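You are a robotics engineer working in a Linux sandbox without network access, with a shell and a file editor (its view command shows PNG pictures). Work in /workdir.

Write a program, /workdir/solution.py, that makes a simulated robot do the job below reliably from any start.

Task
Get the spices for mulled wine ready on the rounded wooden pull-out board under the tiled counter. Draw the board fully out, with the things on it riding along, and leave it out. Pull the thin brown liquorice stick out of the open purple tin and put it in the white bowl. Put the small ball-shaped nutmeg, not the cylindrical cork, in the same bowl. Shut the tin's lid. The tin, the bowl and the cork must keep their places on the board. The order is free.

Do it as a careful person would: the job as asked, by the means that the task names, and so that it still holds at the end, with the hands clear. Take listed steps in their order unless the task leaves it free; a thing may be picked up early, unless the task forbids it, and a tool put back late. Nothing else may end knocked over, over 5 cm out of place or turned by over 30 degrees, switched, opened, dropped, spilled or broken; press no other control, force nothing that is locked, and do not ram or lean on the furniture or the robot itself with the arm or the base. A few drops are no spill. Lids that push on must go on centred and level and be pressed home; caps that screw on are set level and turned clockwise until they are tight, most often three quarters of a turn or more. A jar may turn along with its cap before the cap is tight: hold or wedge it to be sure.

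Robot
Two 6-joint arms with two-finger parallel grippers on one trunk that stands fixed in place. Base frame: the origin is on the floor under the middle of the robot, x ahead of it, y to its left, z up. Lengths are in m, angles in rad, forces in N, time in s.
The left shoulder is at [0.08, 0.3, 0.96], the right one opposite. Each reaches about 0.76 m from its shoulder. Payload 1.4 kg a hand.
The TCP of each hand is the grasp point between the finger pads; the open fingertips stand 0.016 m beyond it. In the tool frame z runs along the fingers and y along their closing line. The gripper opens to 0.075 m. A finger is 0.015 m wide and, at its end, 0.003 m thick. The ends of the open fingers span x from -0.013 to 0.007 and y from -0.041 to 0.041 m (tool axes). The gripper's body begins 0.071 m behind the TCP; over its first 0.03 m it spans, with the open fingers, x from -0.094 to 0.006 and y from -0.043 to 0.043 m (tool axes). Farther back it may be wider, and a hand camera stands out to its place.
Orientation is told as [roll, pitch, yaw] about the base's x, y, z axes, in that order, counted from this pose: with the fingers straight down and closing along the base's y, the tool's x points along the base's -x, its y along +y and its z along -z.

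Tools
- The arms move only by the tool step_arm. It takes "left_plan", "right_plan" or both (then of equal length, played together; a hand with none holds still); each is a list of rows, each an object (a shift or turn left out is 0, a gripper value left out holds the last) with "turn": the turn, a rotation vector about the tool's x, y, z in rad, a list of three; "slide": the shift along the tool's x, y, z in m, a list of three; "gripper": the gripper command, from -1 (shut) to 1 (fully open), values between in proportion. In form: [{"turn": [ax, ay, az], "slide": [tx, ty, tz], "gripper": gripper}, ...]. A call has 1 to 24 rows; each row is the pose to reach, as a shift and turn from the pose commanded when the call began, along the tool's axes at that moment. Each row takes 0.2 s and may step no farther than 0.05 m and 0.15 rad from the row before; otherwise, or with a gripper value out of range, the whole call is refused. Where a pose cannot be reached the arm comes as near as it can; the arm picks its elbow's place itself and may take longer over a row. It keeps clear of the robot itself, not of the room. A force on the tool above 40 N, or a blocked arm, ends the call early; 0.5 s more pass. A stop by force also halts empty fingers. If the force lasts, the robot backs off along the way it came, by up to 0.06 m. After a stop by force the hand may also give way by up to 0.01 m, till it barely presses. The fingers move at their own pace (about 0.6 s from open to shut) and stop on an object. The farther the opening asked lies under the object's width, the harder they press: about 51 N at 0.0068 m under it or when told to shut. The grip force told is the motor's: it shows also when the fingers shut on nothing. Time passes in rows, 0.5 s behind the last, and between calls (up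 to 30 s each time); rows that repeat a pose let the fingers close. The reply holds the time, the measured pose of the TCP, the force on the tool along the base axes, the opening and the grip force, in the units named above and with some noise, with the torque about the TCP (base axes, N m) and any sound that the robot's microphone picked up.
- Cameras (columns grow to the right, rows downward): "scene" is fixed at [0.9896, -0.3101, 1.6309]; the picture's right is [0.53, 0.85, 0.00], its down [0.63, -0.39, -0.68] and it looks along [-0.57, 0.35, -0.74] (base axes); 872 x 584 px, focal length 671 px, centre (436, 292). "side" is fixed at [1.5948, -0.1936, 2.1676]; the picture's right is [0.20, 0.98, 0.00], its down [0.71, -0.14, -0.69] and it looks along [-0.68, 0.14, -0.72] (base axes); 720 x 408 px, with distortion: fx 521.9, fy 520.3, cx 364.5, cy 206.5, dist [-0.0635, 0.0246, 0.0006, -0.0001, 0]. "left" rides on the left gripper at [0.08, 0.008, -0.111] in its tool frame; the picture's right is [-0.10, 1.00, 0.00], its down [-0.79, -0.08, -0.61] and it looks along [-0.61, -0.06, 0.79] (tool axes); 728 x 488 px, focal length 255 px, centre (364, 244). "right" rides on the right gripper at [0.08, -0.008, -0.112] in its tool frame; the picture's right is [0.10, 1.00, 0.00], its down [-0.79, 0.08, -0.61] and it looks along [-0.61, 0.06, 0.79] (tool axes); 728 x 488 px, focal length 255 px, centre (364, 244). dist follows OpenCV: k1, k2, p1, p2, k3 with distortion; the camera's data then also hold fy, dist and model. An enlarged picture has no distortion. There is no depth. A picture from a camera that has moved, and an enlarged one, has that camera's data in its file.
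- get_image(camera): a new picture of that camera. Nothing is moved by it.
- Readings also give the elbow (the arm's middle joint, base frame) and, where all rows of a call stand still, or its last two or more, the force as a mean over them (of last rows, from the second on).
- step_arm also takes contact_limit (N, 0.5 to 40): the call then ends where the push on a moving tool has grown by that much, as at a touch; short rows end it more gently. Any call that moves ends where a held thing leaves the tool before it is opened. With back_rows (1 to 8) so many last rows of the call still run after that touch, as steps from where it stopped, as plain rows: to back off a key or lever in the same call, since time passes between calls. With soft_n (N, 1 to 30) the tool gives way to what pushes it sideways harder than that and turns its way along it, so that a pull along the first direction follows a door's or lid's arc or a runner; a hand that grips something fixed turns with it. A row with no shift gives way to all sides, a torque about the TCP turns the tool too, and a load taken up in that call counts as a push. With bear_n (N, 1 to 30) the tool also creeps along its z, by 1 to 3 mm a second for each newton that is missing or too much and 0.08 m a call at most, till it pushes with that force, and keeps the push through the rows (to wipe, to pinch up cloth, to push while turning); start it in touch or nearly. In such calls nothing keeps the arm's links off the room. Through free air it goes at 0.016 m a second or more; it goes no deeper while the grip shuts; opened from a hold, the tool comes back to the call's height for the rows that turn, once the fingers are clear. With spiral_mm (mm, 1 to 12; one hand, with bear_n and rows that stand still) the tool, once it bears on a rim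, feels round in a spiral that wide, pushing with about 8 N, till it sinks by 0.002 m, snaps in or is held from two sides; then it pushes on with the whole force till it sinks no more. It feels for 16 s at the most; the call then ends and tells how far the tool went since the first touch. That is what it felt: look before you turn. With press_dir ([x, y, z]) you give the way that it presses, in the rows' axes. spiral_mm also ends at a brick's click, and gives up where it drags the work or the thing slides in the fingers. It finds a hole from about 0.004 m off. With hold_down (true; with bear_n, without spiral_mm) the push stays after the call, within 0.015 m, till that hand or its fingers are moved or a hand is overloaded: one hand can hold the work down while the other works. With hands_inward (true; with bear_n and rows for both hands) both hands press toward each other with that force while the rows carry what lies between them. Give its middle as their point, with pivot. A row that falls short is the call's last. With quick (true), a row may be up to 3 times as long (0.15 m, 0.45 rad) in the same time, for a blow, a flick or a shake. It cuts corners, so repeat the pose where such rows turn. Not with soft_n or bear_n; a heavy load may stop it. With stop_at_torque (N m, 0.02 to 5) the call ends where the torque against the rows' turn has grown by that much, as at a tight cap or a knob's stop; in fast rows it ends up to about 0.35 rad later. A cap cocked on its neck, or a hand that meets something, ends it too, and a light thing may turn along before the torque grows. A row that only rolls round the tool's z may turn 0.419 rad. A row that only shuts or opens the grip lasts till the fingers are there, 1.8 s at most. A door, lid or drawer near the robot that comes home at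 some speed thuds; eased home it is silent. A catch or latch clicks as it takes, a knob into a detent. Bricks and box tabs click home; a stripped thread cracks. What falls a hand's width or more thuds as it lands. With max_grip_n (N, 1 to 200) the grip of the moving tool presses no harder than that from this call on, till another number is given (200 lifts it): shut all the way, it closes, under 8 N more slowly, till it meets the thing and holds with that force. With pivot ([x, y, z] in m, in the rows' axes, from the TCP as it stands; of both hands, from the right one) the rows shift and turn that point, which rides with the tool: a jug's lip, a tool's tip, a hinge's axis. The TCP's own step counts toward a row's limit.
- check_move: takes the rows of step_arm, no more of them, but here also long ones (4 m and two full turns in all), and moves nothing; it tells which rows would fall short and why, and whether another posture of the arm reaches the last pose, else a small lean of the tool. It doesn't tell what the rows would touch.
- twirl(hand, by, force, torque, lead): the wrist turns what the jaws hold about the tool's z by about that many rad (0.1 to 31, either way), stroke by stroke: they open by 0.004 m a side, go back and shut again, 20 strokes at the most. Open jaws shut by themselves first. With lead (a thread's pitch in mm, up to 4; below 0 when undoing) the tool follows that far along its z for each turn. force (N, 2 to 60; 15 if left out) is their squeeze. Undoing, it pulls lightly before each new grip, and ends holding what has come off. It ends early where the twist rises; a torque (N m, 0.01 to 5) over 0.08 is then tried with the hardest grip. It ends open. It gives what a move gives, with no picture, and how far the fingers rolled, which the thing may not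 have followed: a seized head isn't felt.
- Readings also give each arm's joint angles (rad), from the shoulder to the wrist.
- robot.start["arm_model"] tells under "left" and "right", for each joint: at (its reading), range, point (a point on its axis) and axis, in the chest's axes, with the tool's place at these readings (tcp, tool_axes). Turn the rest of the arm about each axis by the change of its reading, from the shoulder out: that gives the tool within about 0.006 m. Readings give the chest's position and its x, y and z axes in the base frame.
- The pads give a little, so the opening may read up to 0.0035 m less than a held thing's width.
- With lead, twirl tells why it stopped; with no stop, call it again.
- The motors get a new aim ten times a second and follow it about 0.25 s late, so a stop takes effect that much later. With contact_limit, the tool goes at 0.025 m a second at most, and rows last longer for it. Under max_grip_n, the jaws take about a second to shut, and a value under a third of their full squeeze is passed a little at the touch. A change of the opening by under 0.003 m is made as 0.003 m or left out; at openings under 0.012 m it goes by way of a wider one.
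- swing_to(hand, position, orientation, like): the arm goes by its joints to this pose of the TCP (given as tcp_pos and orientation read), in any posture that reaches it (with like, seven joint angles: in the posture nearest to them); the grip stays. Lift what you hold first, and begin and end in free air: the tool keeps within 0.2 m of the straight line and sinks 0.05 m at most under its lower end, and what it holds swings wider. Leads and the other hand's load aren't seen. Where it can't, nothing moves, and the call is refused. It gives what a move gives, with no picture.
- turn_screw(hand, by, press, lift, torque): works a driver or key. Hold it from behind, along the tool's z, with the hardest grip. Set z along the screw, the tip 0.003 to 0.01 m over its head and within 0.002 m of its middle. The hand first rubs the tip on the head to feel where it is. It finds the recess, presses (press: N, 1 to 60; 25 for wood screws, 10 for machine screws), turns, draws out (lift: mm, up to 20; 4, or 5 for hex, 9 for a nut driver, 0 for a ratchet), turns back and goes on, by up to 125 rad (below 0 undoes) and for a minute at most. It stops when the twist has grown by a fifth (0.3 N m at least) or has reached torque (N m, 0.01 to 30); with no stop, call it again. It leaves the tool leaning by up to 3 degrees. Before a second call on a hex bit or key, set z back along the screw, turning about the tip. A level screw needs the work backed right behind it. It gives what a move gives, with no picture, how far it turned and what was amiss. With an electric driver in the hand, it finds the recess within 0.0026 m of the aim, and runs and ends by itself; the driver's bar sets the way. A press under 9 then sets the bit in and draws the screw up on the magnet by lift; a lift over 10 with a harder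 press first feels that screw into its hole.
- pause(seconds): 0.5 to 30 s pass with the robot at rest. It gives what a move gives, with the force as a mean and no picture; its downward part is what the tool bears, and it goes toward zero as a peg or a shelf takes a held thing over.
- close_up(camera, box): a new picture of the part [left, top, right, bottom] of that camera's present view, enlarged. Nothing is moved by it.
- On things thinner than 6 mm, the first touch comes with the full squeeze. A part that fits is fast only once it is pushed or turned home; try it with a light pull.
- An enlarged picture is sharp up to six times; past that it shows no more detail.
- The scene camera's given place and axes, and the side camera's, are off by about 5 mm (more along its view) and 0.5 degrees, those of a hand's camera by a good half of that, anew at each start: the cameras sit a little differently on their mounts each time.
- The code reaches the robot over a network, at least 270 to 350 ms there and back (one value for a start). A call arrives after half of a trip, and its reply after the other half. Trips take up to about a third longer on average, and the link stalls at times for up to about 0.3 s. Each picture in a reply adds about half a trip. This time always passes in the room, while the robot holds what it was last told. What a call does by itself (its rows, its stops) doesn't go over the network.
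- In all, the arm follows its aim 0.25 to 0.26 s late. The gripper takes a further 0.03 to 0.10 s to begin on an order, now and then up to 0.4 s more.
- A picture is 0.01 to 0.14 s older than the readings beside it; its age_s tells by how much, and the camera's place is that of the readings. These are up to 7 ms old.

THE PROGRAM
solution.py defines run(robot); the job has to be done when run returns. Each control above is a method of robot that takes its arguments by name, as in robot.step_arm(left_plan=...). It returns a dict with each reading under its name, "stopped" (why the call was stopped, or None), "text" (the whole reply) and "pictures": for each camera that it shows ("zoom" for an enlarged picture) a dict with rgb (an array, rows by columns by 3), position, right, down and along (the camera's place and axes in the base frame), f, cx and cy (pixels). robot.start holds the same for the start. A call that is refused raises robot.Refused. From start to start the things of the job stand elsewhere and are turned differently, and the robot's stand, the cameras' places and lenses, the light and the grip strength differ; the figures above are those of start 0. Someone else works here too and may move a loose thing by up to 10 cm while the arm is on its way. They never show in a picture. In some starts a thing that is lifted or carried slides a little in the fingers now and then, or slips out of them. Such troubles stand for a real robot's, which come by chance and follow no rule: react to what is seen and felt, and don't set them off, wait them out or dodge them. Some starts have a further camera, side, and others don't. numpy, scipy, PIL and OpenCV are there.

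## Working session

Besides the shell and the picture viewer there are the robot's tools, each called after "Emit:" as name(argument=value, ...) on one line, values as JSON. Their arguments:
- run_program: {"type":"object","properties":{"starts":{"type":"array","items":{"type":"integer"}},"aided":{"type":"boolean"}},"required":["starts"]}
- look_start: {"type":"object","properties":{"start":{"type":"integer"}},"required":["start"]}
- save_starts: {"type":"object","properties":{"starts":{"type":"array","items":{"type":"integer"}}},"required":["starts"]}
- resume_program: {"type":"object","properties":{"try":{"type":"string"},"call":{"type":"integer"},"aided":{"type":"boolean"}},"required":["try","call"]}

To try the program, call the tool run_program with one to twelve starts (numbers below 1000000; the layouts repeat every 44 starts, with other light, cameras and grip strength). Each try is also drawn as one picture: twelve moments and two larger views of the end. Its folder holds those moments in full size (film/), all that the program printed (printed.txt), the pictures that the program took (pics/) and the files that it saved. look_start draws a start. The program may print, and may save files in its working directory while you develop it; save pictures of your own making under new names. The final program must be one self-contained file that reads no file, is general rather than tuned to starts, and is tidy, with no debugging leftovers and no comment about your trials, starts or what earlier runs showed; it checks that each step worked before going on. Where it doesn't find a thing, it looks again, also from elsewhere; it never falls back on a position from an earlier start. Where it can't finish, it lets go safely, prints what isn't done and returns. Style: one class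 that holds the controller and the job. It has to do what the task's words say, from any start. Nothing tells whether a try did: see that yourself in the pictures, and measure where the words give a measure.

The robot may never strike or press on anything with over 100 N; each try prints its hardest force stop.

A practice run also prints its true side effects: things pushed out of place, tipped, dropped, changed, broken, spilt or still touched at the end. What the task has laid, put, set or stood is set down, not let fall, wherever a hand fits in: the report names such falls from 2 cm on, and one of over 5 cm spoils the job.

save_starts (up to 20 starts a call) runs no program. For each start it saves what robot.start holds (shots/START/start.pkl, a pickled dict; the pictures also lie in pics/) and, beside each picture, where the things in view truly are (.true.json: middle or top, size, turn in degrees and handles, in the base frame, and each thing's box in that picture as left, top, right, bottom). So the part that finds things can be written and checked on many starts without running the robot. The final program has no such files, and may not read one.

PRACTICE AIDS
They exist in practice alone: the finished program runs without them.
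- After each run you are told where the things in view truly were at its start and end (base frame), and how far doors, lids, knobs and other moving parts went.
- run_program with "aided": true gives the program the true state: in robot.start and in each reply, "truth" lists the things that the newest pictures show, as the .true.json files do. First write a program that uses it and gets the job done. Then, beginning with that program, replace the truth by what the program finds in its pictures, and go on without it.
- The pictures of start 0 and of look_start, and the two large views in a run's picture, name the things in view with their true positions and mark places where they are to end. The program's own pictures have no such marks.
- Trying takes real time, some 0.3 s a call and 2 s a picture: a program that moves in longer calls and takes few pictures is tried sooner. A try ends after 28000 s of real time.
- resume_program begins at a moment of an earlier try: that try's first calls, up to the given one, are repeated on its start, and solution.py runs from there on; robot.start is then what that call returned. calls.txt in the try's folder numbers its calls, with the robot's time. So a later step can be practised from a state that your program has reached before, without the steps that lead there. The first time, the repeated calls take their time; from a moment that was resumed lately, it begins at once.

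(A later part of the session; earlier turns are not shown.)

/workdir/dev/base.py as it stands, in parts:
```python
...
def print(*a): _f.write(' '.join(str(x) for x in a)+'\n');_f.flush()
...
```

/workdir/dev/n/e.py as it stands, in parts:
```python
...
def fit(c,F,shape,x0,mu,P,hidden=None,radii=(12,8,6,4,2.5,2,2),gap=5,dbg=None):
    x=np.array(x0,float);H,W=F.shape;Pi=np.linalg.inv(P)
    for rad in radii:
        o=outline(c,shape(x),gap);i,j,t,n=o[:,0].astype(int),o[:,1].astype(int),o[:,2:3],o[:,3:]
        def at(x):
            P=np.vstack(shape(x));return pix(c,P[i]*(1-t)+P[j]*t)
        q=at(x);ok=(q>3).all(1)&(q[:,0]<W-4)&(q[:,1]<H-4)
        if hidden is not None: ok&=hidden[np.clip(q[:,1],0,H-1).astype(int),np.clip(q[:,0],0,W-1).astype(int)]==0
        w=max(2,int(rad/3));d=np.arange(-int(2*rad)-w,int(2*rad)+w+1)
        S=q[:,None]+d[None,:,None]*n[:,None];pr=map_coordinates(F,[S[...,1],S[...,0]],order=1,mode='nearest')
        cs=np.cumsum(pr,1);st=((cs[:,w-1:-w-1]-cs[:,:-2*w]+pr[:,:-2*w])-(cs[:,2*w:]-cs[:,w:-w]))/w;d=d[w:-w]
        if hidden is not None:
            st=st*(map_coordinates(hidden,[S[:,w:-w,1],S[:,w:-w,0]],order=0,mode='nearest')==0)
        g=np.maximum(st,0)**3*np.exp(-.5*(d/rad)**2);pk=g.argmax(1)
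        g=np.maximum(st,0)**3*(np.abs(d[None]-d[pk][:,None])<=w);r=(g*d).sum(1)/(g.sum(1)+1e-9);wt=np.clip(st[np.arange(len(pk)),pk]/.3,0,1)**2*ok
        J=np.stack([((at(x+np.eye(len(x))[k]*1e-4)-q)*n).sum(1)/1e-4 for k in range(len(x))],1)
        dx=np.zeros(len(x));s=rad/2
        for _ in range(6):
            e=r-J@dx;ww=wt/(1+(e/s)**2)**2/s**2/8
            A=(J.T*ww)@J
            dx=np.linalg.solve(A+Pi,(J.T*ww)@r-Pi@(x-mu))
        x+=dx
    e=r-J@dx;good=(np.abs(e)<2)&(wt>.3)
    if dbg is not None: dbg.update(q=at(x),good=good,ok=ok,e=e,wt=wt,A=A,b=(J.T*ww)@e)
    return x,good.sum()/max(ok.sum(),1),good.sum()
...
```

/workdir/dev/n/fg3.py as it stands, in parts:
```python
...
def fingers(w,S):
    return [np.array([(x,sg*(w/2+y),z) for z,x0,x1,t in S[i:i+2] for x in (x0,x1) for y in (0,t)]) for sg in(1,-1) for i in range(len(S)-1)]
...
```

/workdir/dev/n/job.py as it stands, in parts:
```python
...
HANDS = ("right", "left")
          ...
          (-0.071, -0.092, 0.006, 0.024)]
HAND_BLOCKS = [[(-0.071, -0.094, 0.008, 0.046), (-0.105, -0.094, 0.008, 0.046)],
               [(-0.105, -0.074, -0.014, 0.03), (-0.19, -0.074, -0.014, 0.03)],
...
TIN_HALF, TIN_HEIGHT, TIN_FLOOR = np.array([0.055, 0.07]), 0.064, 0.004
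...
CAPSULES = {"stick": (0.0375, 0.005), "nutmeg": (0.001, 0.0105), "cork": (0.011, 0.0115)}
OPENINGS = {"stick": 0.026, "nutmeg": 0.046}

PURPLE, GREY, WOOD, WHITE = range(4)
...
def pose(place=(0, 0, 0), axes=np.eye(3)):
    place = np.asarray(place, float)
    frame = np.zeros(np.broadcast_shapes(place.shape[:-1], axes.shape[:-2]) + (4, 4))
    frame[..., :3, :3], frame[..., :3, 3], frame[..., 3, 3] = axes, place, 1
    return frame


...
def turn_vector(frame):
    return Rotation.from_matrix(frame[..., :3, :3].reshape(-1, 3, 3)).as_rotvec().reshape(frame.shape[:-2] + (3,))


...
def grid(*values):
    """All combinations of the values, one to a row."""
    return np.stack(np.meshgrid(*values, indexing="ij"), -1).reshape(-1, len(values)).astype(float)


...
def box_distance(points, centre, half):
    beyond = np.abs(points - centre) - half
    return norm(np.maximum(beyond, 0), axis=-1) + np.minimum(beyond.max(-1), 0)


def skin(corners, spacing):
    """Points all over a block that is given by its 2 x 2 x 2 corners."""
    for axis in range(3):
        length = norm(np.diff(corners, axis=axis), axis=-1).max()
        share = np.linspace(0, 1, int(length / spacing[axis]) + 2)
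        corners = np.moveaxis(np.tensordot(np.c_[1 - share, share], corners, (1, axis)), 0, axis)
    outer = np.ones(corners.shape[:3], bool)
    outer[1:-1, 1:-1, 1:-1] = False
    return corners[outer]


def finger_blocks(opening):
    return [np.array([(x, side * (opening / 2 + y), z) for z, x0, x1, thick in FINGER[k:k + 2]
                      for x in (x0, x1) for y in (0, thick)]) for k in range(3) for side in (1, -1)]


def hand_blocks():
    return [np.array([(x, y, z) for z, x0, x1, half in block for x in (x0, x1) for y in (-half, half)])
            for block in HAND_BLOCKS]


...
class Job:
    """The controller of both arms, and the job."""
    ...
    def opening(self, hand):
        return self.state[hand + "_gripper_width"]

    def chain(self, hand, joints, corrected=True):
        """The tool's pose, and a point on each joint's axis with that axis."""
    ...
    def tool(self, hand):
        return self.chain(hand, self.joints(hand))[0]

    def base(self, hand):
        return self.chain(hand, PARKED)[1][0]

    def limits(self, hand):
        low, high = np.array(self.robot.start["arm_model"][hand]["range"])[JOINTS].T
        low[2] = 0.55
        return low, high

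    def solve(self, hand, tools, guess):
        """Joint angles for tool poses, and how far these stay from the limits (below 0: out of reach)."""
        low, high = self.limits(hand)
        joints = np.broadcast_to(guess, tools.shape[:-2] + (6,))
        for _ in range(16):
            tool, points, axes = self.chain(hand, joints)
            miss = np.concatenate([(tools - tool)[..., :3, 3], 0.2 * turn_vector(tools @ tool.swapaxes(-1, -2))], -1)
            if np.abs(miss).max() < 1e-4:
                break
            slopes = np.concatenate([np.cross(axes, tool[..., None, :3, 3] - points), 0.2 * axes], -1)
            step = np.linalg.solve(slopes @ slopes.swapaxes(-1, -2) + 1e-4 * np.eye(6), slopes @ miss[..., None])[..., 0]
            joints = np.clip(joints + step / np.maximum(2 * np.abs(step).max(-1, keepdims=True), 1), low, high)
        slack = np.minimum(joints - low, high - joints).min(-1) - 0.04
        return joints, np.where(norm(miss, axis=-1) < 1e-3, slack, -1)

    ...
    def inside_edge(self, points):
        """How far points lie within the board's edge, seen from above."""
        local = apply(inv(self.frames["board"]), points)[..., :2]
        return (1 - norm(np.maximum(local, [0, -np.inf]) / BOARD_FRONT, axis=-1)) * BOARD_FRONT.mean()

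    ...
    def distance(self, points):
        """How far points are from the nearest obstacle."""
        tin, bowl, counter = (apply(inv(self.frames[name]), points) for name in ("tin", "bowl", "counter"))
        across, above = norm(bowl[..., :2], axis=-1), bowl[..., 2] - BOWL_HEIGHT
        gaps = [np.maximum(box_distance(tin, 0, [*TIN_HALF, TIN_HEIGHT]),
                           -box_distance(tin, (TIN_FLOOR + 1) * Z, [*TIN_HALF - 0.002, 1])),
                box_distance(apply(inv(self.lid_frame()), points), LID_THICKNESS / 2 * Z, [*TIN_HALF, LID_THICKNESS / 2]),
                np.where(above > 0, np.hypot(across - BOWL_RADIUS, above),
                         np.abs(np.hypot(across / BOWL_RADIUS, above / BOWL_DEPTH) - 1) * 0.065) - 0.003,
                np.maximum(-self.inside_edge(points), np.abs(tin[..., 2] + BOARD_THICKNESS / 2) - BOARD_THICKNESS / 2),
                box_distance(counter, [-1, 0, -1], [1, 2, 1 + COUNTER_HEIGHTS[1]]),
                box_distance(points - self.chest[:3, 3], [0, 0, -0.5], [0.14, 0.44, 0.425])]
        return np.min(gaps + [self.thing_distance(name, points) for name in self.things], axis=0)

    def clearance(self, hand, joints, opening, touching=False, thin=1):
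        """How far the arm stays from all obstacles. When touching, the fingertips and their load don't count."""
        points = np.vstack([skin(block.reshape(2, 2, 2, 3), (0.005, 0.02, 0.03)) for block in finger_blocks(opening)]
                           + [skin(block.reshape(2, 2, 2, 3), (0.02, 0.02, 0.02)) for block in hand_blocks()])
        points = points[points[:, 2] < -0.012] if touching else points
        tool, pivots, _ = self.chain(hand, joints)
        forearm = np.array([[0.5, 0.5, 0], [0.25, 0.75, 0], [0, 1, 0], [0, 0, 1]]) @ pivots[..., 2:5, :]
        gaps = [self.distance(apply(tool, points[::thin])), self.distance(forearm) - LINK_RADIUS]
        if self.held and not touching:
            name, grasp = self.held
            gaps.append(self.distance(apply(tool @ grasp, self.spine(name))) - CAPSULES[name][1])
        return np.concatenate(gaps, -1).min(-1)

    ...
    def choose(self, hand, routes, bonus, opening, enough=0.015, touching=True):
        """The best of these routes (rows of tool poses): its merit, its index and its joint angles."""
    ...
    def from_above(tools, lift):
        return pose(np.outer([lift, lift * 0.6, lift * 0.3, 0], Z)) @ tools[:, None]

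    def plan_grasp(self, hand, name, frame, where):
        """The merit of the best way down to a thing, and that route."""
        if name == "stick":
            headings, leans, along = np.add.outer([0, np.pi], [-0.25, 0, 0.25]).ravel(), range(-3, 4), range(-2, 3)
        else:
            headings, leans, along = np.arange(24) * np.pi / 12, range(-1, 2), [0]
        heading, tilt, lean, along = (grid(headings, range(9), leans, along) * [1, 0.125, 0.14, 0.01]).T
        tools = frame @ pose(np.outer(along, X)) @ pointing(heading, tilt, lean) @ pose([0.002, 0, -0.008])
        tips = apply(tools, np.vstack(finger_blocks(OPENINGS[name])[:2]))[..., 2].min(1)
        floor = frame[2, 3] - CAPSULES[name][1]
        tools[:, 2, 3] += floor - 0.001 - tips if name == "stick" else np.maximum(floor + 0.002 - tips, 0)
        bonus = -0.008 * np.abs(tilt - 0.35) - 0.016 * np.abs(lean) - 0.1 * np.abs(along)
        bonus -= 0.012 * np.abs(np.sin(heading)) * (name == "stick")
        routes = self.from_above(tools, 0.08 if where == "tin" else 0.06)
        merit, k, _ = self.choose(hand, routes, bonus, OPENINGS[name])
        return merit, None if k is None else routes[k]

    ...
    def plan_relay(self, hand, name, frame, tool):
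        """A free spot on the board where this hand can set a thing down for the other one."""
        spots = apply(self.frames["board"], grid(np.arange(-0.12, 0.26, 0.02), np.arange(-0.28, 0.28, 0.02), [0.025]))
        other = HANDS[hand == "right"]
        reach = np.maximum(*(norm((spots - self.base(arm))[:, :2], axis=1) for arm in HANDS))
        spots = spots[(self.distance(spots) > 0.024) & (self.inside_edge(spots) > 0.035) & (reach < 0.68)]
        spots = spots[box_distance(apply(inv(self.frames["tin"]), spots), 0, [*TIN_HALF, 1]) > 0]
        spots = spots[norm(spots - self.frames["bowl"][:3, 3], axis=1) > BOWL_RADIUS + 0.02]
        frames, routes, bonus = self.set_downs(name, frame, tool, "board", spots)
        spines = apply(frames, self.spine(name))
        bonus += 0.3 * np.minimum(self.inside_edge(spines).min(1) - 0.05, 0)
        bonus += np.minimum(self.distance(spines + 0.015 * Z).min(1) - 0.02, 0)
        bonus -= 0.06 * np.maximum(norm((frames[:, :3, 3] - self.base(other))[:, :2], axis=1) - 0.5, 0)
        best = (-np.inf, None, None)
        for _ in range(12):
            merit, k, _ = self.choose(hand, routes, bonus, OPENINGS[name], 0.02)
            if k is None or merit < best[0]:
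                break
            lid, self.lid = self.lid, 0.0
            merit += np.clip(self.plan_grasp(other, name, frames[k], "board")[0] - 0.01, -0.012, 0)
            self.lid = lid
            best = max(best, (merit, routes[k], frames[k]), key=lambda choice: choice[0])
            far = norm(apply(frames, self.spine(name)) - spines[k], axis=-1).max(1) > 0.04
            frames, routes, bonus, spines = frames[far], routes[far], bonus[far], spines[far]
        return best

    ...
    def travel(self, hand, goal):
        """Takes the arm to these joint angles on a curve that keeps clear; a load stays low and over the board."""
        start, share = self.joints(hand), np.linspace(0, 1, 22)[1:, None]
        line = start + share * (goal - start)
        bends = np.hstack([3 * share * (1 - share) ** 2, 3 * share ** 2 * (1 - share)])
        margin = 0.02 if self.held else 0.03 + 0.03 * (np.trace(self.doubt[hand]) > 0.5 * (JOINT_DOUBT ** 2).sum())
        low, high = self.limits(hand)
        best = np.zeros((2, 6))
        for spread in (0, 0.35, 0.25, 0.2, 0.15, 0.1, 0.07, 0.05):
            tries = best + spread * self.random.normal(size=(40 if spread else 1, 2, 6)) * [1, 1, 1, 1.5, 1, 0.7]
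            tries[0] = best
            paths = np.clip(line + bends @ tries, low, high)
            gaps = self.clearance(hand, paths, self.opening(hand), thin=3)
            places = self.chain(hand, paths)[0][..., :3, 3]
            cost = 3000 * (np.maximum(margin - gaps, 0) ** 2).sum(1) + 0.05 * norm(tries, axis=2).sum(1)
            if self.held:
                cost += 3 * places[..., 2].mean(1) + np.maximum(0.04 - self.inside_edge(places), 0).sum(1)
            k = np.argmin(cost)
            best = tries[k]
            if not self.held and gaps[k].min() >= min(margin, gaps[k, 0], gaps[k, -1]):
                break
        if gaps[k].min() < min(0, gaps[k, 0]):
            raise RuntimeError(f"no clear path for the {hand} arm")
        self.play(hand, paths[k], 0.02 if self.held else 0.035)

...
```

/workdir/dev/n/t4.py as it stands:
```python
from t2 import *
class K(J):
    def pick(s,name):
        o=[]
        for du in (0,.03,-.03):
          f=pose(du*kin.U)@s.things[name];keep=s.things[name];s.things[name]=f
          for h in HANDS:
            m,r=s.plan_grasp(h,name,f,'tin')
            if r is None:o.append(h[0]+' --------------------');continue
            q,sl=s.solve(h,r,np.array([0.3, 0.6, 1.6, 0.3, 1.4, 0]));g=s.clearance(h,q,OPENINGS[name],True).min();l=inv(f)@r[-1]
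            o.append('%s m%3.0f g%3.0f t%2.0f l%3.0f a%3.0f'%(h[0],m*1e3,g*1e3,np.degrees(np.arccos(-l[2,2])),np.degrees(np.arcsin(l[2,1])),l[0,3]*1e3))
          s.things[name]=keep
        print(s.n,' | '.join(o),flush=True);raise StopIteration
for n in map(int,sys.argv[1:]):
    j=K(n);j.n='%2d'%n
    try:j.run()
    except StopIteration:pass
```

```bash
cd /workdir/dev/n; export OMP_NUM_THREADS=1 OPENBLAS_NUM_THREADS=1; python3 - <<'E'
s=open('job.py').read()
s=s.replace('''        return pose(np.outer([lift, lift * 0.6, lift * 0.3, 0], Z)) @ tools[:, None]''','''        """Routes down to these poses, a little aslant along the fingers."""
        upward = Z - 0.25 * tools[:, None, :3, 2] * [1, 1, 0]
        return pose(upward * lift * np.array([[1], [0.6], [0.3], [0]])) @ tools[:, None]''')
s=s.replace('''grid(headings, range(9), leans, along) * [1, 0.125, 0.14, 0.01]).T''','''grid(headings, TILTS, leans, along) * [1, 1, 0.14, 0.01]).T''')
s=s.replace('''OPENINGS = {"stick": 0.026, "nutmeg": 0.046}''','''OPENINGS = {"stick": 0.026, "nutmeg": 0.046}
TILTS = np.radians([0, 7, 14, 21, 28, 34, 39, 43, 46, 48, 50, 57])''')
s=s.replace('[[(-0.071, -0.094, 0.008, 0.046), (-0.105, -0.094, 0.008, 0.046)]','[[(-0.071, -0.094, 0.006, 0.044), (-0.105, -0.094, 0.006, 0.044)]')
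s=s.replace('low[2] = 0.55','low[2] = 0.42')
s=s.replace('floor - 0.001 - tips if name','floor - tips if name')
s=s.replace('''        points = np.vstack([skin(block.reshape(2, 2, 2, 3), (0.005, 0.02, 0.03)) for block in finger_blocks(opening)]
                           + [skin(block.reshape(2, 2, 2, 3), (0.02, 0.02, 0.02)) for block in hand_blocks()])''','''        blocks = finger_blocks(opening) + hand_blocks()
        points = np.vstack([skin(block, (0.005 if k < 7 else 0.02, 0.02, 0.03)) for k, block in enumerate(blocks)])''')
s=s.replace('''    """Points all over a block that is given by its 2 x 2 x 2 corners."""
''','''    """Points all over a block that is given by its eight corners."""
    corners = corners.reshape(2, 2, 2, 3)
''')
s=s.replace('gaps = [np.maximum(box_distance(tin, 0, [*TIN_HALF, TIN_HEIGHT]),','gaps = [np.maximum(box_distance(tin, 0, [*TIN_HALF + 0.002, TIN_HEIGHT]),')
open('job.py','w').write(s)
E
(python3 t4.py 1 3 4 6 13 21 > o1.txt 2>&1 &  python3 t4.py 18 23 27 29 31 > o2.txt 2>&1; wait); cat o1.txt o2.txt
```

```text
 1 r -------------------- | l m  9 g 11 t28 l  0 a -6 | r -------------------- | l m -2 g  8 t45 l-18 a -6 | r m-13 g  4 t36 l 21 a -5 | l m  4 g  9 t32 l 14 a -5
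 3 r -------------------- | l m  8 g 10 t34 l  0 a -6 | r -------------------- | l m -5 g  6 t45 l-18 a-16 | r -------------------- | l m  2 g  9 t32 l 14 a-15
 4 r m-20 g  1 t29 l  7 a -5 | l m  9 g 12 t28 l  0 a-16 | r -------------------- | l m -2 g  8 t41 l-20 a-16 | r m  3 g  9 t32 l 14 a -5 | l m  2 g  9 t32 l 14 a-15
 6 r -------------------- | l m  7 g  9 t34 l  0 a -6 | r -------------------- | l m -2 g  7 t45 l-18 a -6 | r m  4 g 10 t32 l 14 a -5 | l m  3 g 10 t37 l 13 a -6
13 r m-22 g  0 t29 l  7 a -5 | l m 10 g 11 t28 l  0 a -6 | r -------------------- | l m -1 g  8 t41 l-20 a -6 | r m  4 g 10 t26 l 15 a -5 | l m  4 g  9 t32 l 14 a -5
21 r -------------------- | l m  6 g  9 t34 l  0 a-16 | r -------------------- | l m -7 g  6 t48 l-17 a -6 | r m-17 g  3 t41 l 20 a-26 | l m  3 g  9 t37 l 13 a -6
18 r -------------------- | l m -8 g  4 t50 l  0 a  3 | r -------------------- | l -------------------- | r m  3 g  9 t37 l 13 a -6 | l m-20 g  2 t50 l 11 a -7
23 r -------------------- | l m -5 g  7 t49 l  5 a 13 | r -------------------- | l -------------------- | r m-20 g  3 t41 l 20 a-26 | l m -0 g  7 t45 l 12 a -7
27 r -------------------- | l m-10 g  3 t50 l  0 a  3 | r -------------------- | l -------------------- | r m  2 g 10 t37 l 13 a -6 | l m -3 g  6 t50 l 11 a  3
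29 r -------------------- | l m  6 g  9 t34 l  0 a-16 | r -------------------- | l m -5 g  6 t45 l-18 a-16 | r m  3 g  9 t32 l 14 a -5 | l m  1 g  8 t42 l 12 a -6
31 r -------------------- | l m-10 g  3 t50 l  0 a  3 | r -------------------- | l -------------------- | r m-27 g  1 t45 l 18 a-26 | l m -4 g  6 t50 l 11 a  3
```

```bash
cd /workdir/dev/n; export OMP_NUM_THREADS=1 OPENBLAS_NUM_THREADS=1; cat > wrap.py <<'E'
# practice wrapper: logs what job.py does, saves views for replay
import sys,pickle,copy,time,traceback,builtins
import numpy as np, cv2
import job
from job import *
np.set_printoptions(precision=1,suppress=True,linewidth=200)
NAMES={'stick':'liquorice root','nutmeg':'nutmeg'}
class Proxy:
    def __init__(s,r): s.r=r;s.start=r.start;s.Refused=r.Refused;s.T={};s.n=0;s.note(r.start)
    def note(s,o):
        s.fresh=set()
        tr=o.get('truth') or []
        tr=tr['things'] if isinstance(tr,dict) else tr
        for t in tr: s.T[t['name']]=t;s.fresh.add(t['name'])
        if o.get('pictures'): s.pics=o['pictures']
    def __getattr__(s,k):
        f=getattr(s.r,k)
        def g(**a):
            o=f(**a);s.n+=1;s.note(o);return o
        return g
class Logged(Job):
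    def __init__(s,r):
        s.f=open('log.txt','w',buffering=1);s.k=0;s.depth=0;Job.__init__(s,Proxy(r));job.print=lambda *a:(s.log('PRINT',*a),builtins.print(*a))
    def log(s,*a): print('%3d %5.1f'%(s.robot.n,s.state['time_s']),' '*s.depth,*a,file=s.f)
    def off(s):
        T=s.robot.T
        return np.r_[s.frames['tin'][:2,3]-T['sweet tin']['centre'][:2],0] if 'sweet tin' in T and 'tin' in s.frames else np.zeros(3)
    def step(s,hand,rows,**o):
        Job.step(s,hand,rows,**o);st=s.state
        x=[l[:200] for l in st['text'].split('\n') if 'heard' in l or 'reach' in l or 'short' in l]
        if st['stopped'] or x: s.log('!!',hand,st['stopped'],x,'F',np.array(st[hand+'_force']))
    def grip(s,hand,o,force=200):
        Job.grip(s,hand,o,force);s.log('grip',hand,'%.3f -> %.4f'%(o,s.opening(hand)),'F',np.array(s.state[hand+'_force']))
    def slide(s,hand,*tools,**k):
        Job.slide(s,hand,*tools,**k);m=(s.tool(hand)-tools[-1])[:3,3]*1e3
        if s.verbose:s.log('slide miss',m,'F',np.array(s.state[hand+'_force']))
    verbose=False
    def travel(s,hand,goal):
        Job.travel(s,hand,goal)
    def align(s,*a):
        r=Job.align(s,*a);s.al=r;return r
    def picture(s,camera,around=None):
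        before=copy.deepcopy({k:getattr(s,k) for k in('camera_shift','error','doubt','frames','things','whereabouts','lid','held','working')})
        v=Job.picture(s,camera,around);p=s.robot.pics;p=dict(p.get('zoom') or p[camera]);p['rgb']=cv2.imencode('.png',p['rgb'])[1]
        s.k+=1;v['id']=s.k
        pickle.dump(dict(camera=camera,around=around,pic=p,job=before,state={k:x for k,x in s.state.items() if k!='pictures'},T=s.robot.T,fresh=s.robot.fresh,caller=[f.name for f in traceback.extract_stack() if f.filename.endswith('job.py')],
            start={k:({c:{a:(b if a!='rgb' else b.shape) for a,b in q.items()} for c,q in x.items()} if k=='pictures' else x) for k,x in s.robot.start.items()}),open('v%03d.pkl'%s.k,'wb'))
        return v
    def look(s,camera,around=None):
        t=s.tool(camera) if camera in HANDS else s.frames['tin'].copy()
        v=Job.look(s,camera,around)
        if camera in HANDS:
            n=s.tool(camera);s.log('look#%d'%s.k,camera,'%d/%d'%s.al[2:],'OK' if v['matched'] else 'NOMATCH','d',(n-t)[:3,3]*1e3,np.degrees(turn_vector(n@inv(t))),'err',np.degrees(s.error[camera][:6]),s.error[camera][6:]*1e3)
        else:s.log('look#%d'%s.k,camera,'%d/%d'%s.al[2:],v is not None,'dtin',(s.frames['tin']-t)[:2,3]*1e3,'off',s.off()[:2]*1e3)
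        return v
    def search(s,view,name,where):
        sc,f=Job.search(s,view,name,where);T=s.robot.T;t=T.get(NAMES.get(name)) or next((x for k,x in T.items() if name in k),None)
        e=''
        if t: e='err %s'%((f[:3,3]-t['centre']-s.off())*1e3)+(' dyaw %.0f'%((np.degrees(np.arctan2(f[1,0],f[0,0]))-t['yaw']+90)%180-90) if name=='stick' else '')
        s.log('  search',name,where,'%.2f'%sc,e or (f[:3,3]*1e3).round());return sc,f
    def lid_angle(s):
        a=Job.lid_angle(s);s.log('lid#%d'%s.k,round(np.degrees(a)),s.robot.T.get('sweet tin lid',{}).get('now'));return a
    def pull(s,*a):
        r=Job.pull(s,*a);s.log('pull',r,'room %.3f'%a[2],'F',np.array(s.state['right_force']));return r
    def ride(s,g):
        r=Job.ride(s,g);s.log('ride#%d'%s.k,r*1e3,g*1e3,s.robot.T.get('pull-out board',{}).get('now'));return r
    def plan_grasp(s,hand,name,frame,where):
        r=Job.plan_grasp(s,hand,name,frame,where)
        if not s.quiet:s.log('plan',hand,name,where,'%.0f'%(r[0]*1e3),'' if r[1] is None else 'tilt %.0f'%np.degrees(np.arccos(-r[1][-1][2,2])))
        return r
    quiet=False
    def plan_relay(s,*a):
        s.quiet=True;r=Job.plan_relay(s,*a);s.quiet=False;s.log('relay %.0f'%(r[0]*1e3));return r
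    def plan_into_bowl(s,*a):
        r=Job.plan_into_bowl(s,*a);s.log('bowlplan',a[0],'%.0f'%(r[0]*1e3));return r
def traced(n):
    def f(s,*a):
        s.log('>',n,*[x for x in a if isinstance(x,str)]);s.depth+=1
        try:return getattr(Job,n)(s,*a)
        finally:s.depth-=1
    setattr(Logged,n,f)
for n in 'survey draw_board pick put_down locate shut_lid back_off let_go calibrate'.split():traced(n)
def run(robot):
    j=Logged(robot);t=time.process_time()
    try:j.run()
    except Exception:
        j.log(traceback.format_exc());raise
    j.log('cpu %.0f'%(time.process_time()-t))
E
cat > /workdir/solution.py <<'E'
import sys; sys.path.insert(0, '/workdir/dev/n')
from wrap import run
E
(timeout 560 python3 t2.py 0 2 7 9 12 13 16 18 > o1.txt 2>&1 &  timeout 560 python3 t2.py 23 24 25 27 28 30 31 > o2.txt 2>&1; wait); cat o1.txt o2.txt | grep -v '^Done' | sed 's/carry\[gap \([0-9-]*\) zmax \([0-9]*\) edge \([0-9-]*\)\]/c(\1,\2,\3)/g; s/ | / /g'
```

```text
0 pull v0.17 L stick m10 tilt21 c(18,110,154) ->board m6 lid R R nutmeg m15 tilt21 c(19,111,38) ->bowl m15 R stick m6 tilt21 c(20,106,111) ->bowl m11 30s
2 pull v0.15 L stick m11 tilt21 c(14,211,43) ->bowl m8 TRAVEL -2 lid R R nutmeg m15 tilt21 c(19,105,33) ->bowl m9 11s
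7 pull v-0.03 L stick m11 tilt21 c(19,104,40) ->board m-26 lid R R nutmeg m15 tilt21 c(20,108,28) ->bowl m14 L stick m9 tilt35 c(20,101,52) ->board m17 R stick m15 tilt21 c(21,114,49) ->bowl m6 18s
9 pull v0.12 L stick m10 tilt21 c(12,114,127) ->board m-1 lid R R nutmeg m14 tilt28 c(19,110,44) ->bowl m15 R stick m-1 tilt21 c(20,106,88) ->bowl m11 28s
12 pull v0.12 L stick m12 tilt21 c(19,104,85) ->board m-1 lid R R nutmeg m15 tilt21 c(18,103,31) ->bowl m15 R stick m-3 tilt21 c(22,110,49) ->bowl m11 29s
13 pull v0.03 L stick m10 tilt28 c(20,106,43) ->board m19 lid R R nutmeg m14 tilt28 c(19,110,72) ->bowl m15 R stick m15 tilt21 c(18,124,62) ->bowl m10 11s
16 pull v0.15 L stick m12 tilt21 c(19,153,66) ->bowl m14 TRAVEL 4 lid R R nutmeg m14 tilt28 c(19,110,30) ->bowl m9 10s
18 pull v0.03 L stick m-8 tilt50 c(19,100,53) ->board m13 lid R R nutmeg m14 tilt28 c(19,103,82) ->bowl m12 R stick m13 tilt22 c(24,126,57) ->bowl m7 9s
23 pull v-0.00 L stick m-5 tilt49 c(19,100,65) ->board m15 lid R R nutmeg m15 tilt21 c(18,115,46) ->bowl m14 R stick m13 tilt34 c(19,126,45) ->bowl m10 9s
24 pull v0.15 L stick m12 tilt21 c(21,105,46) ->board m8 lid R R nutmeg m14 tilt28 c(19,112,40) ->bowl m15 L stick m15 tilt21 c(20,120,49) ->board m16 R stick m15 tilt21 c(21,110,48) ->bowl m10 23s
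25 pull v0.10 L stick m11 tilt21 c(18,101,42) ->board m-21 lid R R nutmeg m15 tilt21 c(19,144,46) ->bowl m15 L stick m9 tilt29 c(20,111,80) ->bowl m5 16s
27 pull v0.03 L stick m-10 tilt50 c(21,101,76) ->board m19 lid R R nutmeg m15 tilt21 c(21,136,40) ->bowl m14 R stick m15 tilt21 c(20,108,46) ->bowl m6 10s
28 pull v0.15 L stick m10 tilt21 c(17,207,78) ->bowl m7 lid R R nutmeg m13 tilt34 c(20,104,46) ->bowl m13 12s
30 pull v0.10 L stick m11 tilt21 c(2,134,88) ->board m-22 lid R R nutmeg m13 tilt34 c(18,104,37) ->bowl m15 L stick m-20 tilt28 c(12,119,92) ->bowl m4 16s
31 pull v0.03 L stick m-10 tilt50 c(22,106,75) ->board m16 lid R R nutmeg m15 tilt21 c(16,100,56) ->bowl m12 R stick m14 tilt28 c(19,129,40) ->bowl m8 8s
```

```bash
cd /workdir/dev/n; export OMP_NUM_THREADS=1 OPENBLAS_NUM_THREADS=1; python3 - <<'E'
s=open('job.py').read()
a=s.index('        best = np.zeros((2, 6))\n');b=s.index('        if gaps[k].min() < min(0, gaps[k, 0])')
s=s[:a]+'''        best = np.zeros((2, 6))
        for spread in (0,) + (0.4, 0.3, 0.2, 0.15, 0.1, 0.07, 0.05) * 4:
            tries = best + spread * self.random.normal(size=(40 if spread else 1, 2, 6)) * [1, 1, 1, 1.5, 1, 0.7]
            tries[0] = best
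            paths = np.clip(line + bends @ tries, low, high)
            gaps = self.clearance(hand, paths, self.opening(hand), thin=3)
            places = self.chain(hand, paths)[0][..., :3, 3]
            cost = 3000 * (np.maximum(margin - gaps, 0) ** 2).sum(1) + 0.05 * norm(tries, axis=2).sum(1)
            if self.held:
                cost += 3 * places[..., 2].mean(1) + np.maximum(0.04 - self.inside_edge(places), 0).sum(1)
            k = np.argmin(cost)
            best = tries[k]
            if gaps[k].min() > 0.8 * min(margin, ends) and (spread == 0.05 or not self.held):
                break
'''+s[b:]
s=s.replace('''        if gaps[k].min() < min(0, gaps[k, 0]):''','''        if gaps[k].min() < min(0.003, ends):''')
s=s.replace('''        low, high = self.limits(hand)
        best = np.zeros((2, 6))''','''        low, high = self.limits(hand)
        ends = self.clearance(hand, np.array([start, goal]), self.opening(hand)).min()
        best = np.zeros((2, 6))''')
s=s.replace('''        reach = np.maximum(*(norm((spots - self.base(arm))[:, :2], axis=1) for arm in HANDS))
''','''        reach = norm((spots - self.base(hand))[:, :2], axis=1)
''')
s=s.replace('''        bonus -= 0.06 * np.maximum(norm((frames[:, :3, 3] - self.base(other))[:, :2], axis=1) - 0.5, 0)''','''        bonus -= np.interp(norm((frames[:, :3, 3] - self.base(other))[:, :2], axis=1), (0.5, 0.68), (0, 0.01))''')
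s=s.replace('        for _ in range(12):\n            merit, k, _ = self.choose(hand, routes, bonus, OPENINGS[name], 0.02)','        for _ in range(6):\n            merit, k, _ = self.choose(hand, routes, bonus, OPENINGS[name], 0.02)')
open('job.py','w').write(s)
E
(timeout 560 python3 t2.py 0 2 7 9 12 16 11 > o1.txt 2>&1 &  timeout 560 python3 t2.py 24 25 28 30 22 20 14 > o2.txt 2>&1; wait); cat o1.txt o2.txt | grep -v '^Done' | sed 's/carry\[gap \([0-9-]*\) zmax \([0-9]*\) edge \([0-9-]*\)\]/c(\1,\2,\3)/g; s/ | / /g'
```

```text
0 pull v0.17 L stick m10 tilt21 c(19,106,146) ->board m7 lid R R nutmeg m15 tilt21 c(19,110,43) ->bowl m15 R stick m6 tilt21 c(19,108,111) ->bowl m11 21s
2 pull v0.15 L stick m11 tilt21 c(14,118,47) ->bowl m8 lid R R nutmeg m15 tilt21 c(18,105,34) ->bowl m9 9s
7 pull v-0.03 L stick m11 tilt21 c(21,111,52) ->board m-2 lid R R nutmeg m15 tilt21 c(19,111,39) ->bowl m14 L stick m15 tilt21 c(19,121,58) ->board m13 R stick m15 tilt21 c(20,108,47) ->bowl m6 17s
9 pull v0.12 L stick m10 tilt21 c(9,101,117) ->board m-1 lid R R nutmeg m14 tilt28 c(15,117,40) ->bowl m15 R stick m-1 tilt21 c(6,107,98) ->bowl m11 20s
12 pull v0.12 L stick m12 tilt21 c(12,108,108) ->board m-1 lid R R nutmeg m15 tilt21 c(19,113,30) ->bowl m15 R stick m-3 tilt21 c(20,107,103) ->bowl m11 19s
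16 pull v0.15 L stick m12 tilt21 c(19,185,44) ->bowl m14 TRAVEL 14 lid R R nutmeg m14 tilt28 c(18,102,28) ->bowl m9 9s
11 pull v0.17 R stick m9 tilt21 c(10,176,85) ->bowl m14 lid R R nutmeg m15 tilt21 c(21,106,50) ->bowl m8 7s
24 pull v0.15 L stick m12 tilt21 c(26,114,48) ->board m9 lid R R nutmeg m14 tilt28 c(19,110,36) ->bowl m15 L stick m15 tilt21 c(20,118,49) ->board m16 R stick m15 tilt21 c(21,117,46) ->bowl m10 19s
25 pull v0.10 L stick m11 tilt21 c(24,110,51) ->board m-2 lid R R nutmeg m15 tilt21 c(20,108,54) ->bowl m15 L stick m15 tilt21 c(12,124,31) ->board m10 R stick m15 tilt21 c(21,110,33) ->bowl m11 14s
28 pull v0.15 L stick m10 tilt21 c(18,176,78) ->bowl m7 lid R R nutmeg m13 tilt34 c(19,130,62) ->bowl m13 10s
30 pull v0.10 L stick m11 tilt21 c(24,110,51) ->board m-2 lid R R nutmeg m13 tilt34 c(20,120,41) ->bowl m15 L stick m15 tilt21 c(17,117,34) ->board m12 R stick m15 tilt21 c(21,122,38) ->bowl m10 15s
22 pull v0.17 R stick m9 tilt28 c(2,173,83) ->bowl m14 lid R R nutmeg m15 tilt21 c(20,128,39) ->bowl m9 6s
20 pull v0.05 L stick m11 tilt21 c(20,198,44) ->board m20 lid R R nutmeg m15 tilt21 c(19,106,39) ->bowl m15 R stick m15 tilt21 c(24,109,53) ->bowl m10 10s
14 pull v0.15 L stick m11 tilt28 c(18,103,60) ->board m18 lid R R nutmeg m15 tilt21 c(21,115,75) ->bowl m15 R stick m14 tilt21 c(16,115,41) ->bowl m10 10s
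```

Emit:
run_program(starts=[1,0], aided=true)

```text
start 1: the program ran to its end; ended at 228 s after 139 calls; force stops 0; side effects: sweet tin was pushed out of place; picture: runs/008_start1/film.png
truly, at the start (base frame, m): pull-out board middle [0.869, 0.215, 0.786], slid to 0.05 (shut 0.0, open 0.2); liquorice root middle [0.677, 0.122, 0.809], turned -45.0 degrees; soup bowl middle [0.716, -0.037, 0.83], turned -45.0 degrees; nutmeg middle [0.61, 0.026, 0.809], turned -13.0 degrees; sweet tin lid middle [0.626, 0.07, 0.918], turned to 110.0 degrees (shut 0.0, open 110.0); sweet tin middle [0.681, 0.125, 0.832], turned 135.0 degrees
truly, at the end (base frame, m): pull-out board middle [0.763, 0.109, 0.786], slid to 0.2 (shut 0.0, open 0.2); liquorice root middle [0.597, -0.145, 0.819], turned -120.0 degrees; soup bowl middle [0.61, -0.144, 0.83], turned -45.0 degrees; nutmeg middle [0.504, -0.08, 0.809], turned -13.0 degrees; sweet tin lid middle [0.671, -0.042, 0.914], turned to 55.4 degrees (shut 0.0, open 110.0)
truly, parts that move: pull-out board slides from 0 (shut) to 200 (open) mm: 50 at the start, 48.1 to 200 on the way, 200 at the end; sweet tin lid turns from 0 (shut) to 110 (open) degrees: 110 at the start, 48.1 to 110 on the way, 55.4 at the end; spark button slides from 0 (shut) to 4 (open) mm: -0 at the start, -0 to -0 on the way, -0 at the end
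no hand can get at the nutmeg
no hand can get at the nutmeg
no hand can get at the nutmeg
no hand can get at the nutmeg
no hand can get at the nutmeg
no hand can get at the nutmeg
no hand can get at the nutmeg
no hand can get at the nutmeg
the left camera doesn't make out the tin
the right camera doesn't make out the tin
Not done: nutmeg in the bowl

start 0: the program ran to its end; ended at 324 s after 188 calls; force stops 0; side effects: none; picture: runs/008_start0/film.png
truly, at the start (base frame, m): pull-out board middle [0.799, 0.215, 0.786], slid to 0.05 (shut 0.0, open 0.2); liquorice root middle [0.552, 0.176, 0.809], turned -45.0 degrees; soup bowl middle [0.656, -0.044, 0.83], turned -140.0 degrees; nutmeg middle [0.492, 0.091, 0.809], turned -161.0 degrees; sweet tin lid middle [0.501, 0.125, 0.918], turned to 110.0 degrees (shut 0.0, open 110.0); sweet tin middle [0.556, 0.18, 0.832], turned 135.0 degrees
truly, at the end (base frame, m): pull-out board middle [0.693, 0.109, 0.786], slid to 0.2 (shut 0.0, open 0.2); liquorice root middle [0.551, -0.01, 0.805], turned -47.0 degrees; soup bowl middle [0.525, -0.167, 0.83], turned -137.0 degrees; nutmeg middle [0.385, -0.015, 0.809], turned -161.0 degrees; sweet tin lid middle [0.45, 0.074, 0.868], turned to -0.0 degrees (shut 0.0, open 110.0); sweet tin middle [0.45, 0.074, 0.832], turned 135.0 degrees; spark button middle [0.191, 0.877, 0.916], slid to -0.0 (shut 0.0, open 0.004)
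truly, parts that move: pull-out board slides from 0 (shut) to 200 (open) mm: 50 at the start, 50 to 200 on the way, 200 at the end; sweet tin lid turns from 0 (shut) to 110 (open) degrees: 110 at the start, -0 to 110 on the way, -0 at the end; spark button slides from 0 (shut) to 4 (open) mm: -0 at the start, -0 to -0 on the way, -0 at the end
the right arm was stopped: stopped in row 24 (right hand): the arm was blocked (hand on something outside); the commanded pose is now the measured one
the nutmeg has been moved
the nutmeg has been moved
the nutmeg has been moved
no hand can get at the nutmeg
no hand can get at the nutmeg
no hand can get at the nutmeg
no hand can get at the nutmeg
no hand can get at the stick
no hand can get at the stick
no hand can get at the stick
no hand can get at the stick
no hand can get at the stick
no hand can get at the stick
no hand can get at the stick
the right hand doesn't hold the stick
Not done: nutmeg in the bowl, stick in the bowl
```

```bash
cd /workdir; cut -c1-190 runs/008_start1/log.txt | head -150
```

```text
  2   4.1  > survey
  4   4.1   look#2 scene 62/62 True dtin [ 2.3 -1.6] off [14.7  6.8]
  4   4.1  > draw_board
  5   4.1   look#3 scene 80/80 True dtin [-1.6  1.2] off [13.1  8.1]
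  5   4.1     search cork board 0.09 [881. -31. 822.]
  5   4.1     search nutmeg board 0.15 err [250.5 -56.1   1.5]
  5   4.1   > calibrate right
  8  12.6    look#4 right 184/185 OK d [14.8 -1.4 -9. ] [-0.9  2.4  1.1] err [-0.7  0.9 -0.5  2.  -1.8 -0.7] [17.1  3.2  1.9]
 11  16.4    look#5 right 138/145 OK d [-0.5  1.8  0.1] [0.  0.1 0.2] err [-0.5  0.8 -0.4  2.1 -1.8 -0.7] [18.   3.7  1.7]
 12  18.4   grip right 0.075 -> 0.0749 F [-5.5 -2.2 -2.6]
 19  32.3   grip right 0.000 -> 0.0282 F [-3.7  0.6  0.1]
 37  54.7   pull (np.float64(0.15465823550161847), True) room 0.145 F [20.2  8.2 -2.9]
 39  57.3   grip right 0.075 -> 0.0746 F [ 3.2 -0.2 -3.6]
 41  59.4   ride#6 [-106.9 -104.8    0. ] [-107.9 -110.8    0. ] 0.2
 41  59.4  > locate stick
 42  59.4   look#7 right 16/60 NOMATCH d [0. 0. 0.] [-0.  0.  0.] err [-0.5  0.8 -0.4  2.1 -1.8 -0.7] [18.   3.7  1.7]
 42  59.4     search cork board 0.00 err [-195.4  496.8    1.5]
 42  59.4     search stick tin 0.00 err [-5.3 85.3  0. ] dyaw 44
 42  59.4     search stick bowl 0.04 err [  55.5 -187.2   44.3] dyaw 26
 42  59.4     search stick board 0.00 err [ -6.6 336.7  -4. ] dyaw 44
 45  68.1   look#8 scene 75/76 True dtin [ 1.1 -1.9] off [13.3  7.4]
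 45  68.1     search cork board 0.13 err [-340.8  249.3    1.5]
 45  68.1     search stick tin 0.54 err [-3.6  3.6  0. ] dyaw -2
 45  68.1  > pick stick
 45  68.1   plan right stick tin -inf 
 45  68.1   plan left stick tin 9 tilt 28
 45  68.1   bowlplan left -inf
 45  68.1   > calibrate left
 48  75.0    look#9 left 125/136 OK d [ 5.7 21.3  3.4] [1.2 0.7 0.6] err [-1.3 -0.4 -0.3  1.9  0.2 -1. ] [6.2 7.  1.4]
 50  77.5    look#10 left 121/149 OK d [-0.7 -1.4  0.5] [-0.6  0.   0. ] err [-1.2 -0.4 -0.4  1.7 -0.1 -0.7] [5.7 7.7 1.7]
 51  79.5   grip left 0.026 -> 0.0259 F [-4.7  5.  -3.6]
 53  81.8   look#11 left 189/210 OK d [ 0.6 -1.3  1.3] [0.4 0.3 0.1] err [-1.1 -0.6 -0.4  2.4  0.2 -0.6] [9.  5.9 1.6]
 53  81.8     search cork board 0.11 err [-37.7  25.    1.5]
 53  81.8     search stick tin 0.48 err [ 5.8 -4.1  0. ] dyaw 1
 59  91.5   grip left 0.000 -> 0.0090 F [-3.9  2.7  0.3]
 60  93.8  > put_down left
 60  93.8   bowlplan left -inf
 60  93.8   relay 17
 64 106.1   grip left 0.023 -> 0.0230 F [ 0.5 -0.3  1.1]
 65 108.0  > locate stick
 66 108.0   look#12 left 28/133 NOMATCH d [0. 0. 0.] [-0.  0. -0.] err [-1.1 -0.6 -0.4  2.4  0.2 -0.6] [9.  5.9 1.6]
 66 108.0     search cork board 0.31 err [-194.   283.8    1.5]
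 66 108.0     search stick board 0.60 err [ 9.6 25.   0. ] dyaw -1
 66 108.0  > shut_lid
 68 113.4   lid#13 0 108.5
 68 113.4  > locate nutmeg
 69 113.4   look#14 scene 71/74 True dtin [0. 0.] off [ -3.7 -14.6]
 69 113.4     search nutmeg board 0.30 err [281.  -45.3   1.5]
 69 113.4  > pick nutmeg
 69 113.4   plan right nutmeg board -inf 
 69 113.4   plan left nutmeg board -inf 
 69 113.4  PRINT no hand can get at the nutmeg
 69 113.4  > back_off
 69 113.4  > locate nutmeg
 70 113.4   look#15 scene 71/73 True dtin [0. 0.] off [ -3.7 -14.6]
 70 113.4     search nutmeg board 0.28 err [281.2 -44.9   1.5]
 70 113.4  > pick nutmeg
 70 113.4   plan right nutmeg board -inf 
 70 113.4   plan left nutmeg board -inf 
 70 113.4  PRINT no hand can get at the nutmeg
 70 113.4  > back_off
 70 113.4  > locate nutmeg
 71 113.4   look#16 scene 70/73 True dtin [0. 0.] off [ -3.7 -14.6]
 71 113.4     search nutmeg board 0.31 err [280.9 -45.2   1.5]
 71 113.4  > pick nutmeg
 71 113.4   plan right nutmeg board -inf 
 71 113.4   plan left nutmeg board -inf 
 71 113.4  PRINT no hand can get at the nutmeg
 71 113.4  > back_off
 71 113.4  > locate nutmeg
 72 113.4   look#17 scene 71/73 True dtin [0. 0.] off [ -3.7 -14.6]
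 72 113.4     search nutmeg board 0.32 err [280.4 -45.    1.5]
 72 113.4  > pick nutmeg
 72 113.4   plan right nutmeg board -inf 
 72 113.4   plan left nutmeg board -inf 
 72 113.4  PRINT no hand can get at the nutmeg
 72 113.4  > back_off
 72 113.4  > locate nutmeg
 73 113.4   look#18 scene 70/73 True dtin [0. 0.] off [ -3.7 -14.6]
 73 113.4     search nutmeg board 0.32 err [281.3 -45.6   1.5]
 73 113.4  > pick nutmeg
 73 113.4   plan right nutmeg board -inf 
 73 113.4   plan left nutmeg board -inf 
 73 113.4  PRINT no hand can get at the nutmeg
 73 113.4  > back_off
 73 113.4  > locate nutmeg
 74 113.4   look#19 scene 71/73 True dtin [0. 0.] off [ -3.7 -14.6]
 74 113.4     search nutmeg board 0.32 err [115.2 197.    1.5]
 74 113.4  > pick nutmeg
 74 113.4   plan right nutmeg board -inf 
 74 113.4   plan left nutmeg board -inf 
 74 113.4  PRINT no hand can get at the nutmeg
 74 113.4  > back_off
 74 113.4  > locate nutmeg
 75 113.4   look#20 scene 69/73 True dtin [0. 0.] off [ -3.7 -14.6]
 75 113.4     search nutmeg board 0.31 err [280.6 -44.8   1.5]
 75 113.4  > pick nutmeg
 75 113.4   plan right nutmeg board -inf 
 75 113.4   plan left nutmeg board -inf 
 75 113.4  PRINT no hand can get at the nutmeg
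 75 113.4  > back_off
 75 113.4  > locate nutmeg
 76 113.4   look#21 scene 70/73 True dtin [0. 0.] off [ -3.7 -14.6]
 76 113.4     search nutmeg board 0.32 err [280.9 -45.4   1.5]
 76 113.4  > pick nutmeg
 76 113.4   plan right nutmeg board -inf 
 76 113.4   plan left nutmeg board -inf 
 76 113.4  PRINT no hand can get at the nutmeg
 76 113.4  > back_off
 76 113.4  > let_go
 76 113.4  > locate stick
 77 113.4   look#22 scene 70/73 True dtin [0. 0.] off [ -3.7 -14.6]
 77 113.4     search stick board 0.24 err [166.7  30.3   0. ] dyaw 56
 77 113.4  > pick stick
 77 113.4   plan right stick board -inf 
 77 113.4   plan left stick board -16 tilt 48
 77 113.4   bowlplan left 6
 77 113.4   > calibrate left
 80 130.7    look#23 left 36/163 NOMATCH d [0. 0. 0.] [ 0.  0. -0.] err [-1.1 -0.6 -0.4  2.4  0.2 -0.6] [9.  5.9 1.6]
 84 135.8    look#24 left 88/212 NOMATCH d [0. 0. 0.] [0. 0. 0.] err [-1.1 -0.6 -0.4  2.4  0.2 -0.6] [9.  5.9 1.6]
 86 139.6    look#25 left 25/100 NOMATCH d [0. 0. 0.] [-0.  0.  0.] err [-1.1 -0.6 -0.4  2.4  0.2 -0.6] [9.  5.9 1.6]
 88 142.5    look#26 left 54/177 NOMATCH d [0. 0. 0.] [0. 0. 0.] err [-1.1 -0.6 -0.4  2.4  0.2 -0.6] [9.  5.9 1.6]
 91 145.9    look#27 left 20/152 NOMATCH d [0. 0. 0.] [-0.  0. -0.] err [-1.1 -0.6 -0.4  2.4  0.2 -0.6] [9.  5.9 1.6]
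 96 152.7    look#28 left 88/243 NOMATCH d [0. 0. 0.] [ 0. -0. -0.] err [-1.1 -0.6 -0.4  2.4  0.2 -0.6] [9.  5.9 1.6]
 96 152.7  PRINT the left camera doesn't make out the tin
 96 152.7  > back_off
 97 154.6   grip left 0.043 -> 0.0429 F [ 4.2 -3.6  2. ]
 98 156.6  > locate stick
 99 156.6   look#29 left 80/200 NOMATCH d [0. 0. 0.] [ 0. -0. -0.] err [-1.1 -0.6 -0.4  2.4  0.2 -0.6] [9.  5.9 1.6]
 99 156.6     search stick board 0.28 err [  85.4 -276.2    0. ] dyaw 58
 99 156.6  > pick stick
 99 156.6   plan right stick board 1 tilt 58
 99 156.6   bowlplan right 8
 99 156.6   plan left stick board 1 tilt 58
 99 156.6   bowlplan left -5
 99 156.6   > calibrate right
103 170.9    look#30 right 93/206 NOMATCH d [0. 0. 0.] [-0.  0.  0.] err [-0.5  0.8 -0.4  2.1 -1.8 -0.7] [18.   3.7  1.7]
105 173.3    look#31 right 88/186 NOMATCH d [0. 0. 0.] [ 0. -0. -0.] err [-0.5  0.8 -0.4  2.1 -1.8 -0.7] [18.   3.7  1.7]
108 177.6    look#32 right 119/234 NOMATCH d [0. 0. 0.] [ 0. -0.  0.] err [-0.5  0.8 -0.4  2.1 -1.8 -0.7] [18.   3.7  1.7]
110 180.3    look#33 right 81/200 NOMATCH d [0. 0. 0.] [ 0. -0.  0.] err [-0.5  0.8 -0.4  2.1 -1.8 -0.7] [18.   3.7  1.7]
112 182.7    look#34 right 92/197 NOMATCH d [0. 0. 0.] [ 0. -0. -0.] err [-0.5  0.8 -0.4  2.1 -1.8 -0.7] [18.   3.7  1.7]
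115 187.2    look#35 right 38/133 NOMATCH d [0. 0. 0.] [ 0. -0. -0.] err [-0.5  0.8 -0.4  2.1 -1.8 -0.7] [18.   3.7  1.7]
115 187.2  PRINT the right camera doesn't make out the tin
115 187.2  > back_off
116 188.9   grip right 0.075 -> 0.0746 F [1.1 1.5 0.9]
117 190.8  > locate stick
118 190.8   look#36 right 45/124 NOMATCH d [0. 0. 0.] [-0.  0. -0.] err [-0.5  0.8 -0.4  2.1 -1.8 -0.7] [18.   3.7  1.7]
118 190.8     search stick board 0.57 err [-6.1 10.   0. ] dyaw 2
118 190.8  > pick stick
118 190.8   plan right stick board 13 tilt 22
```

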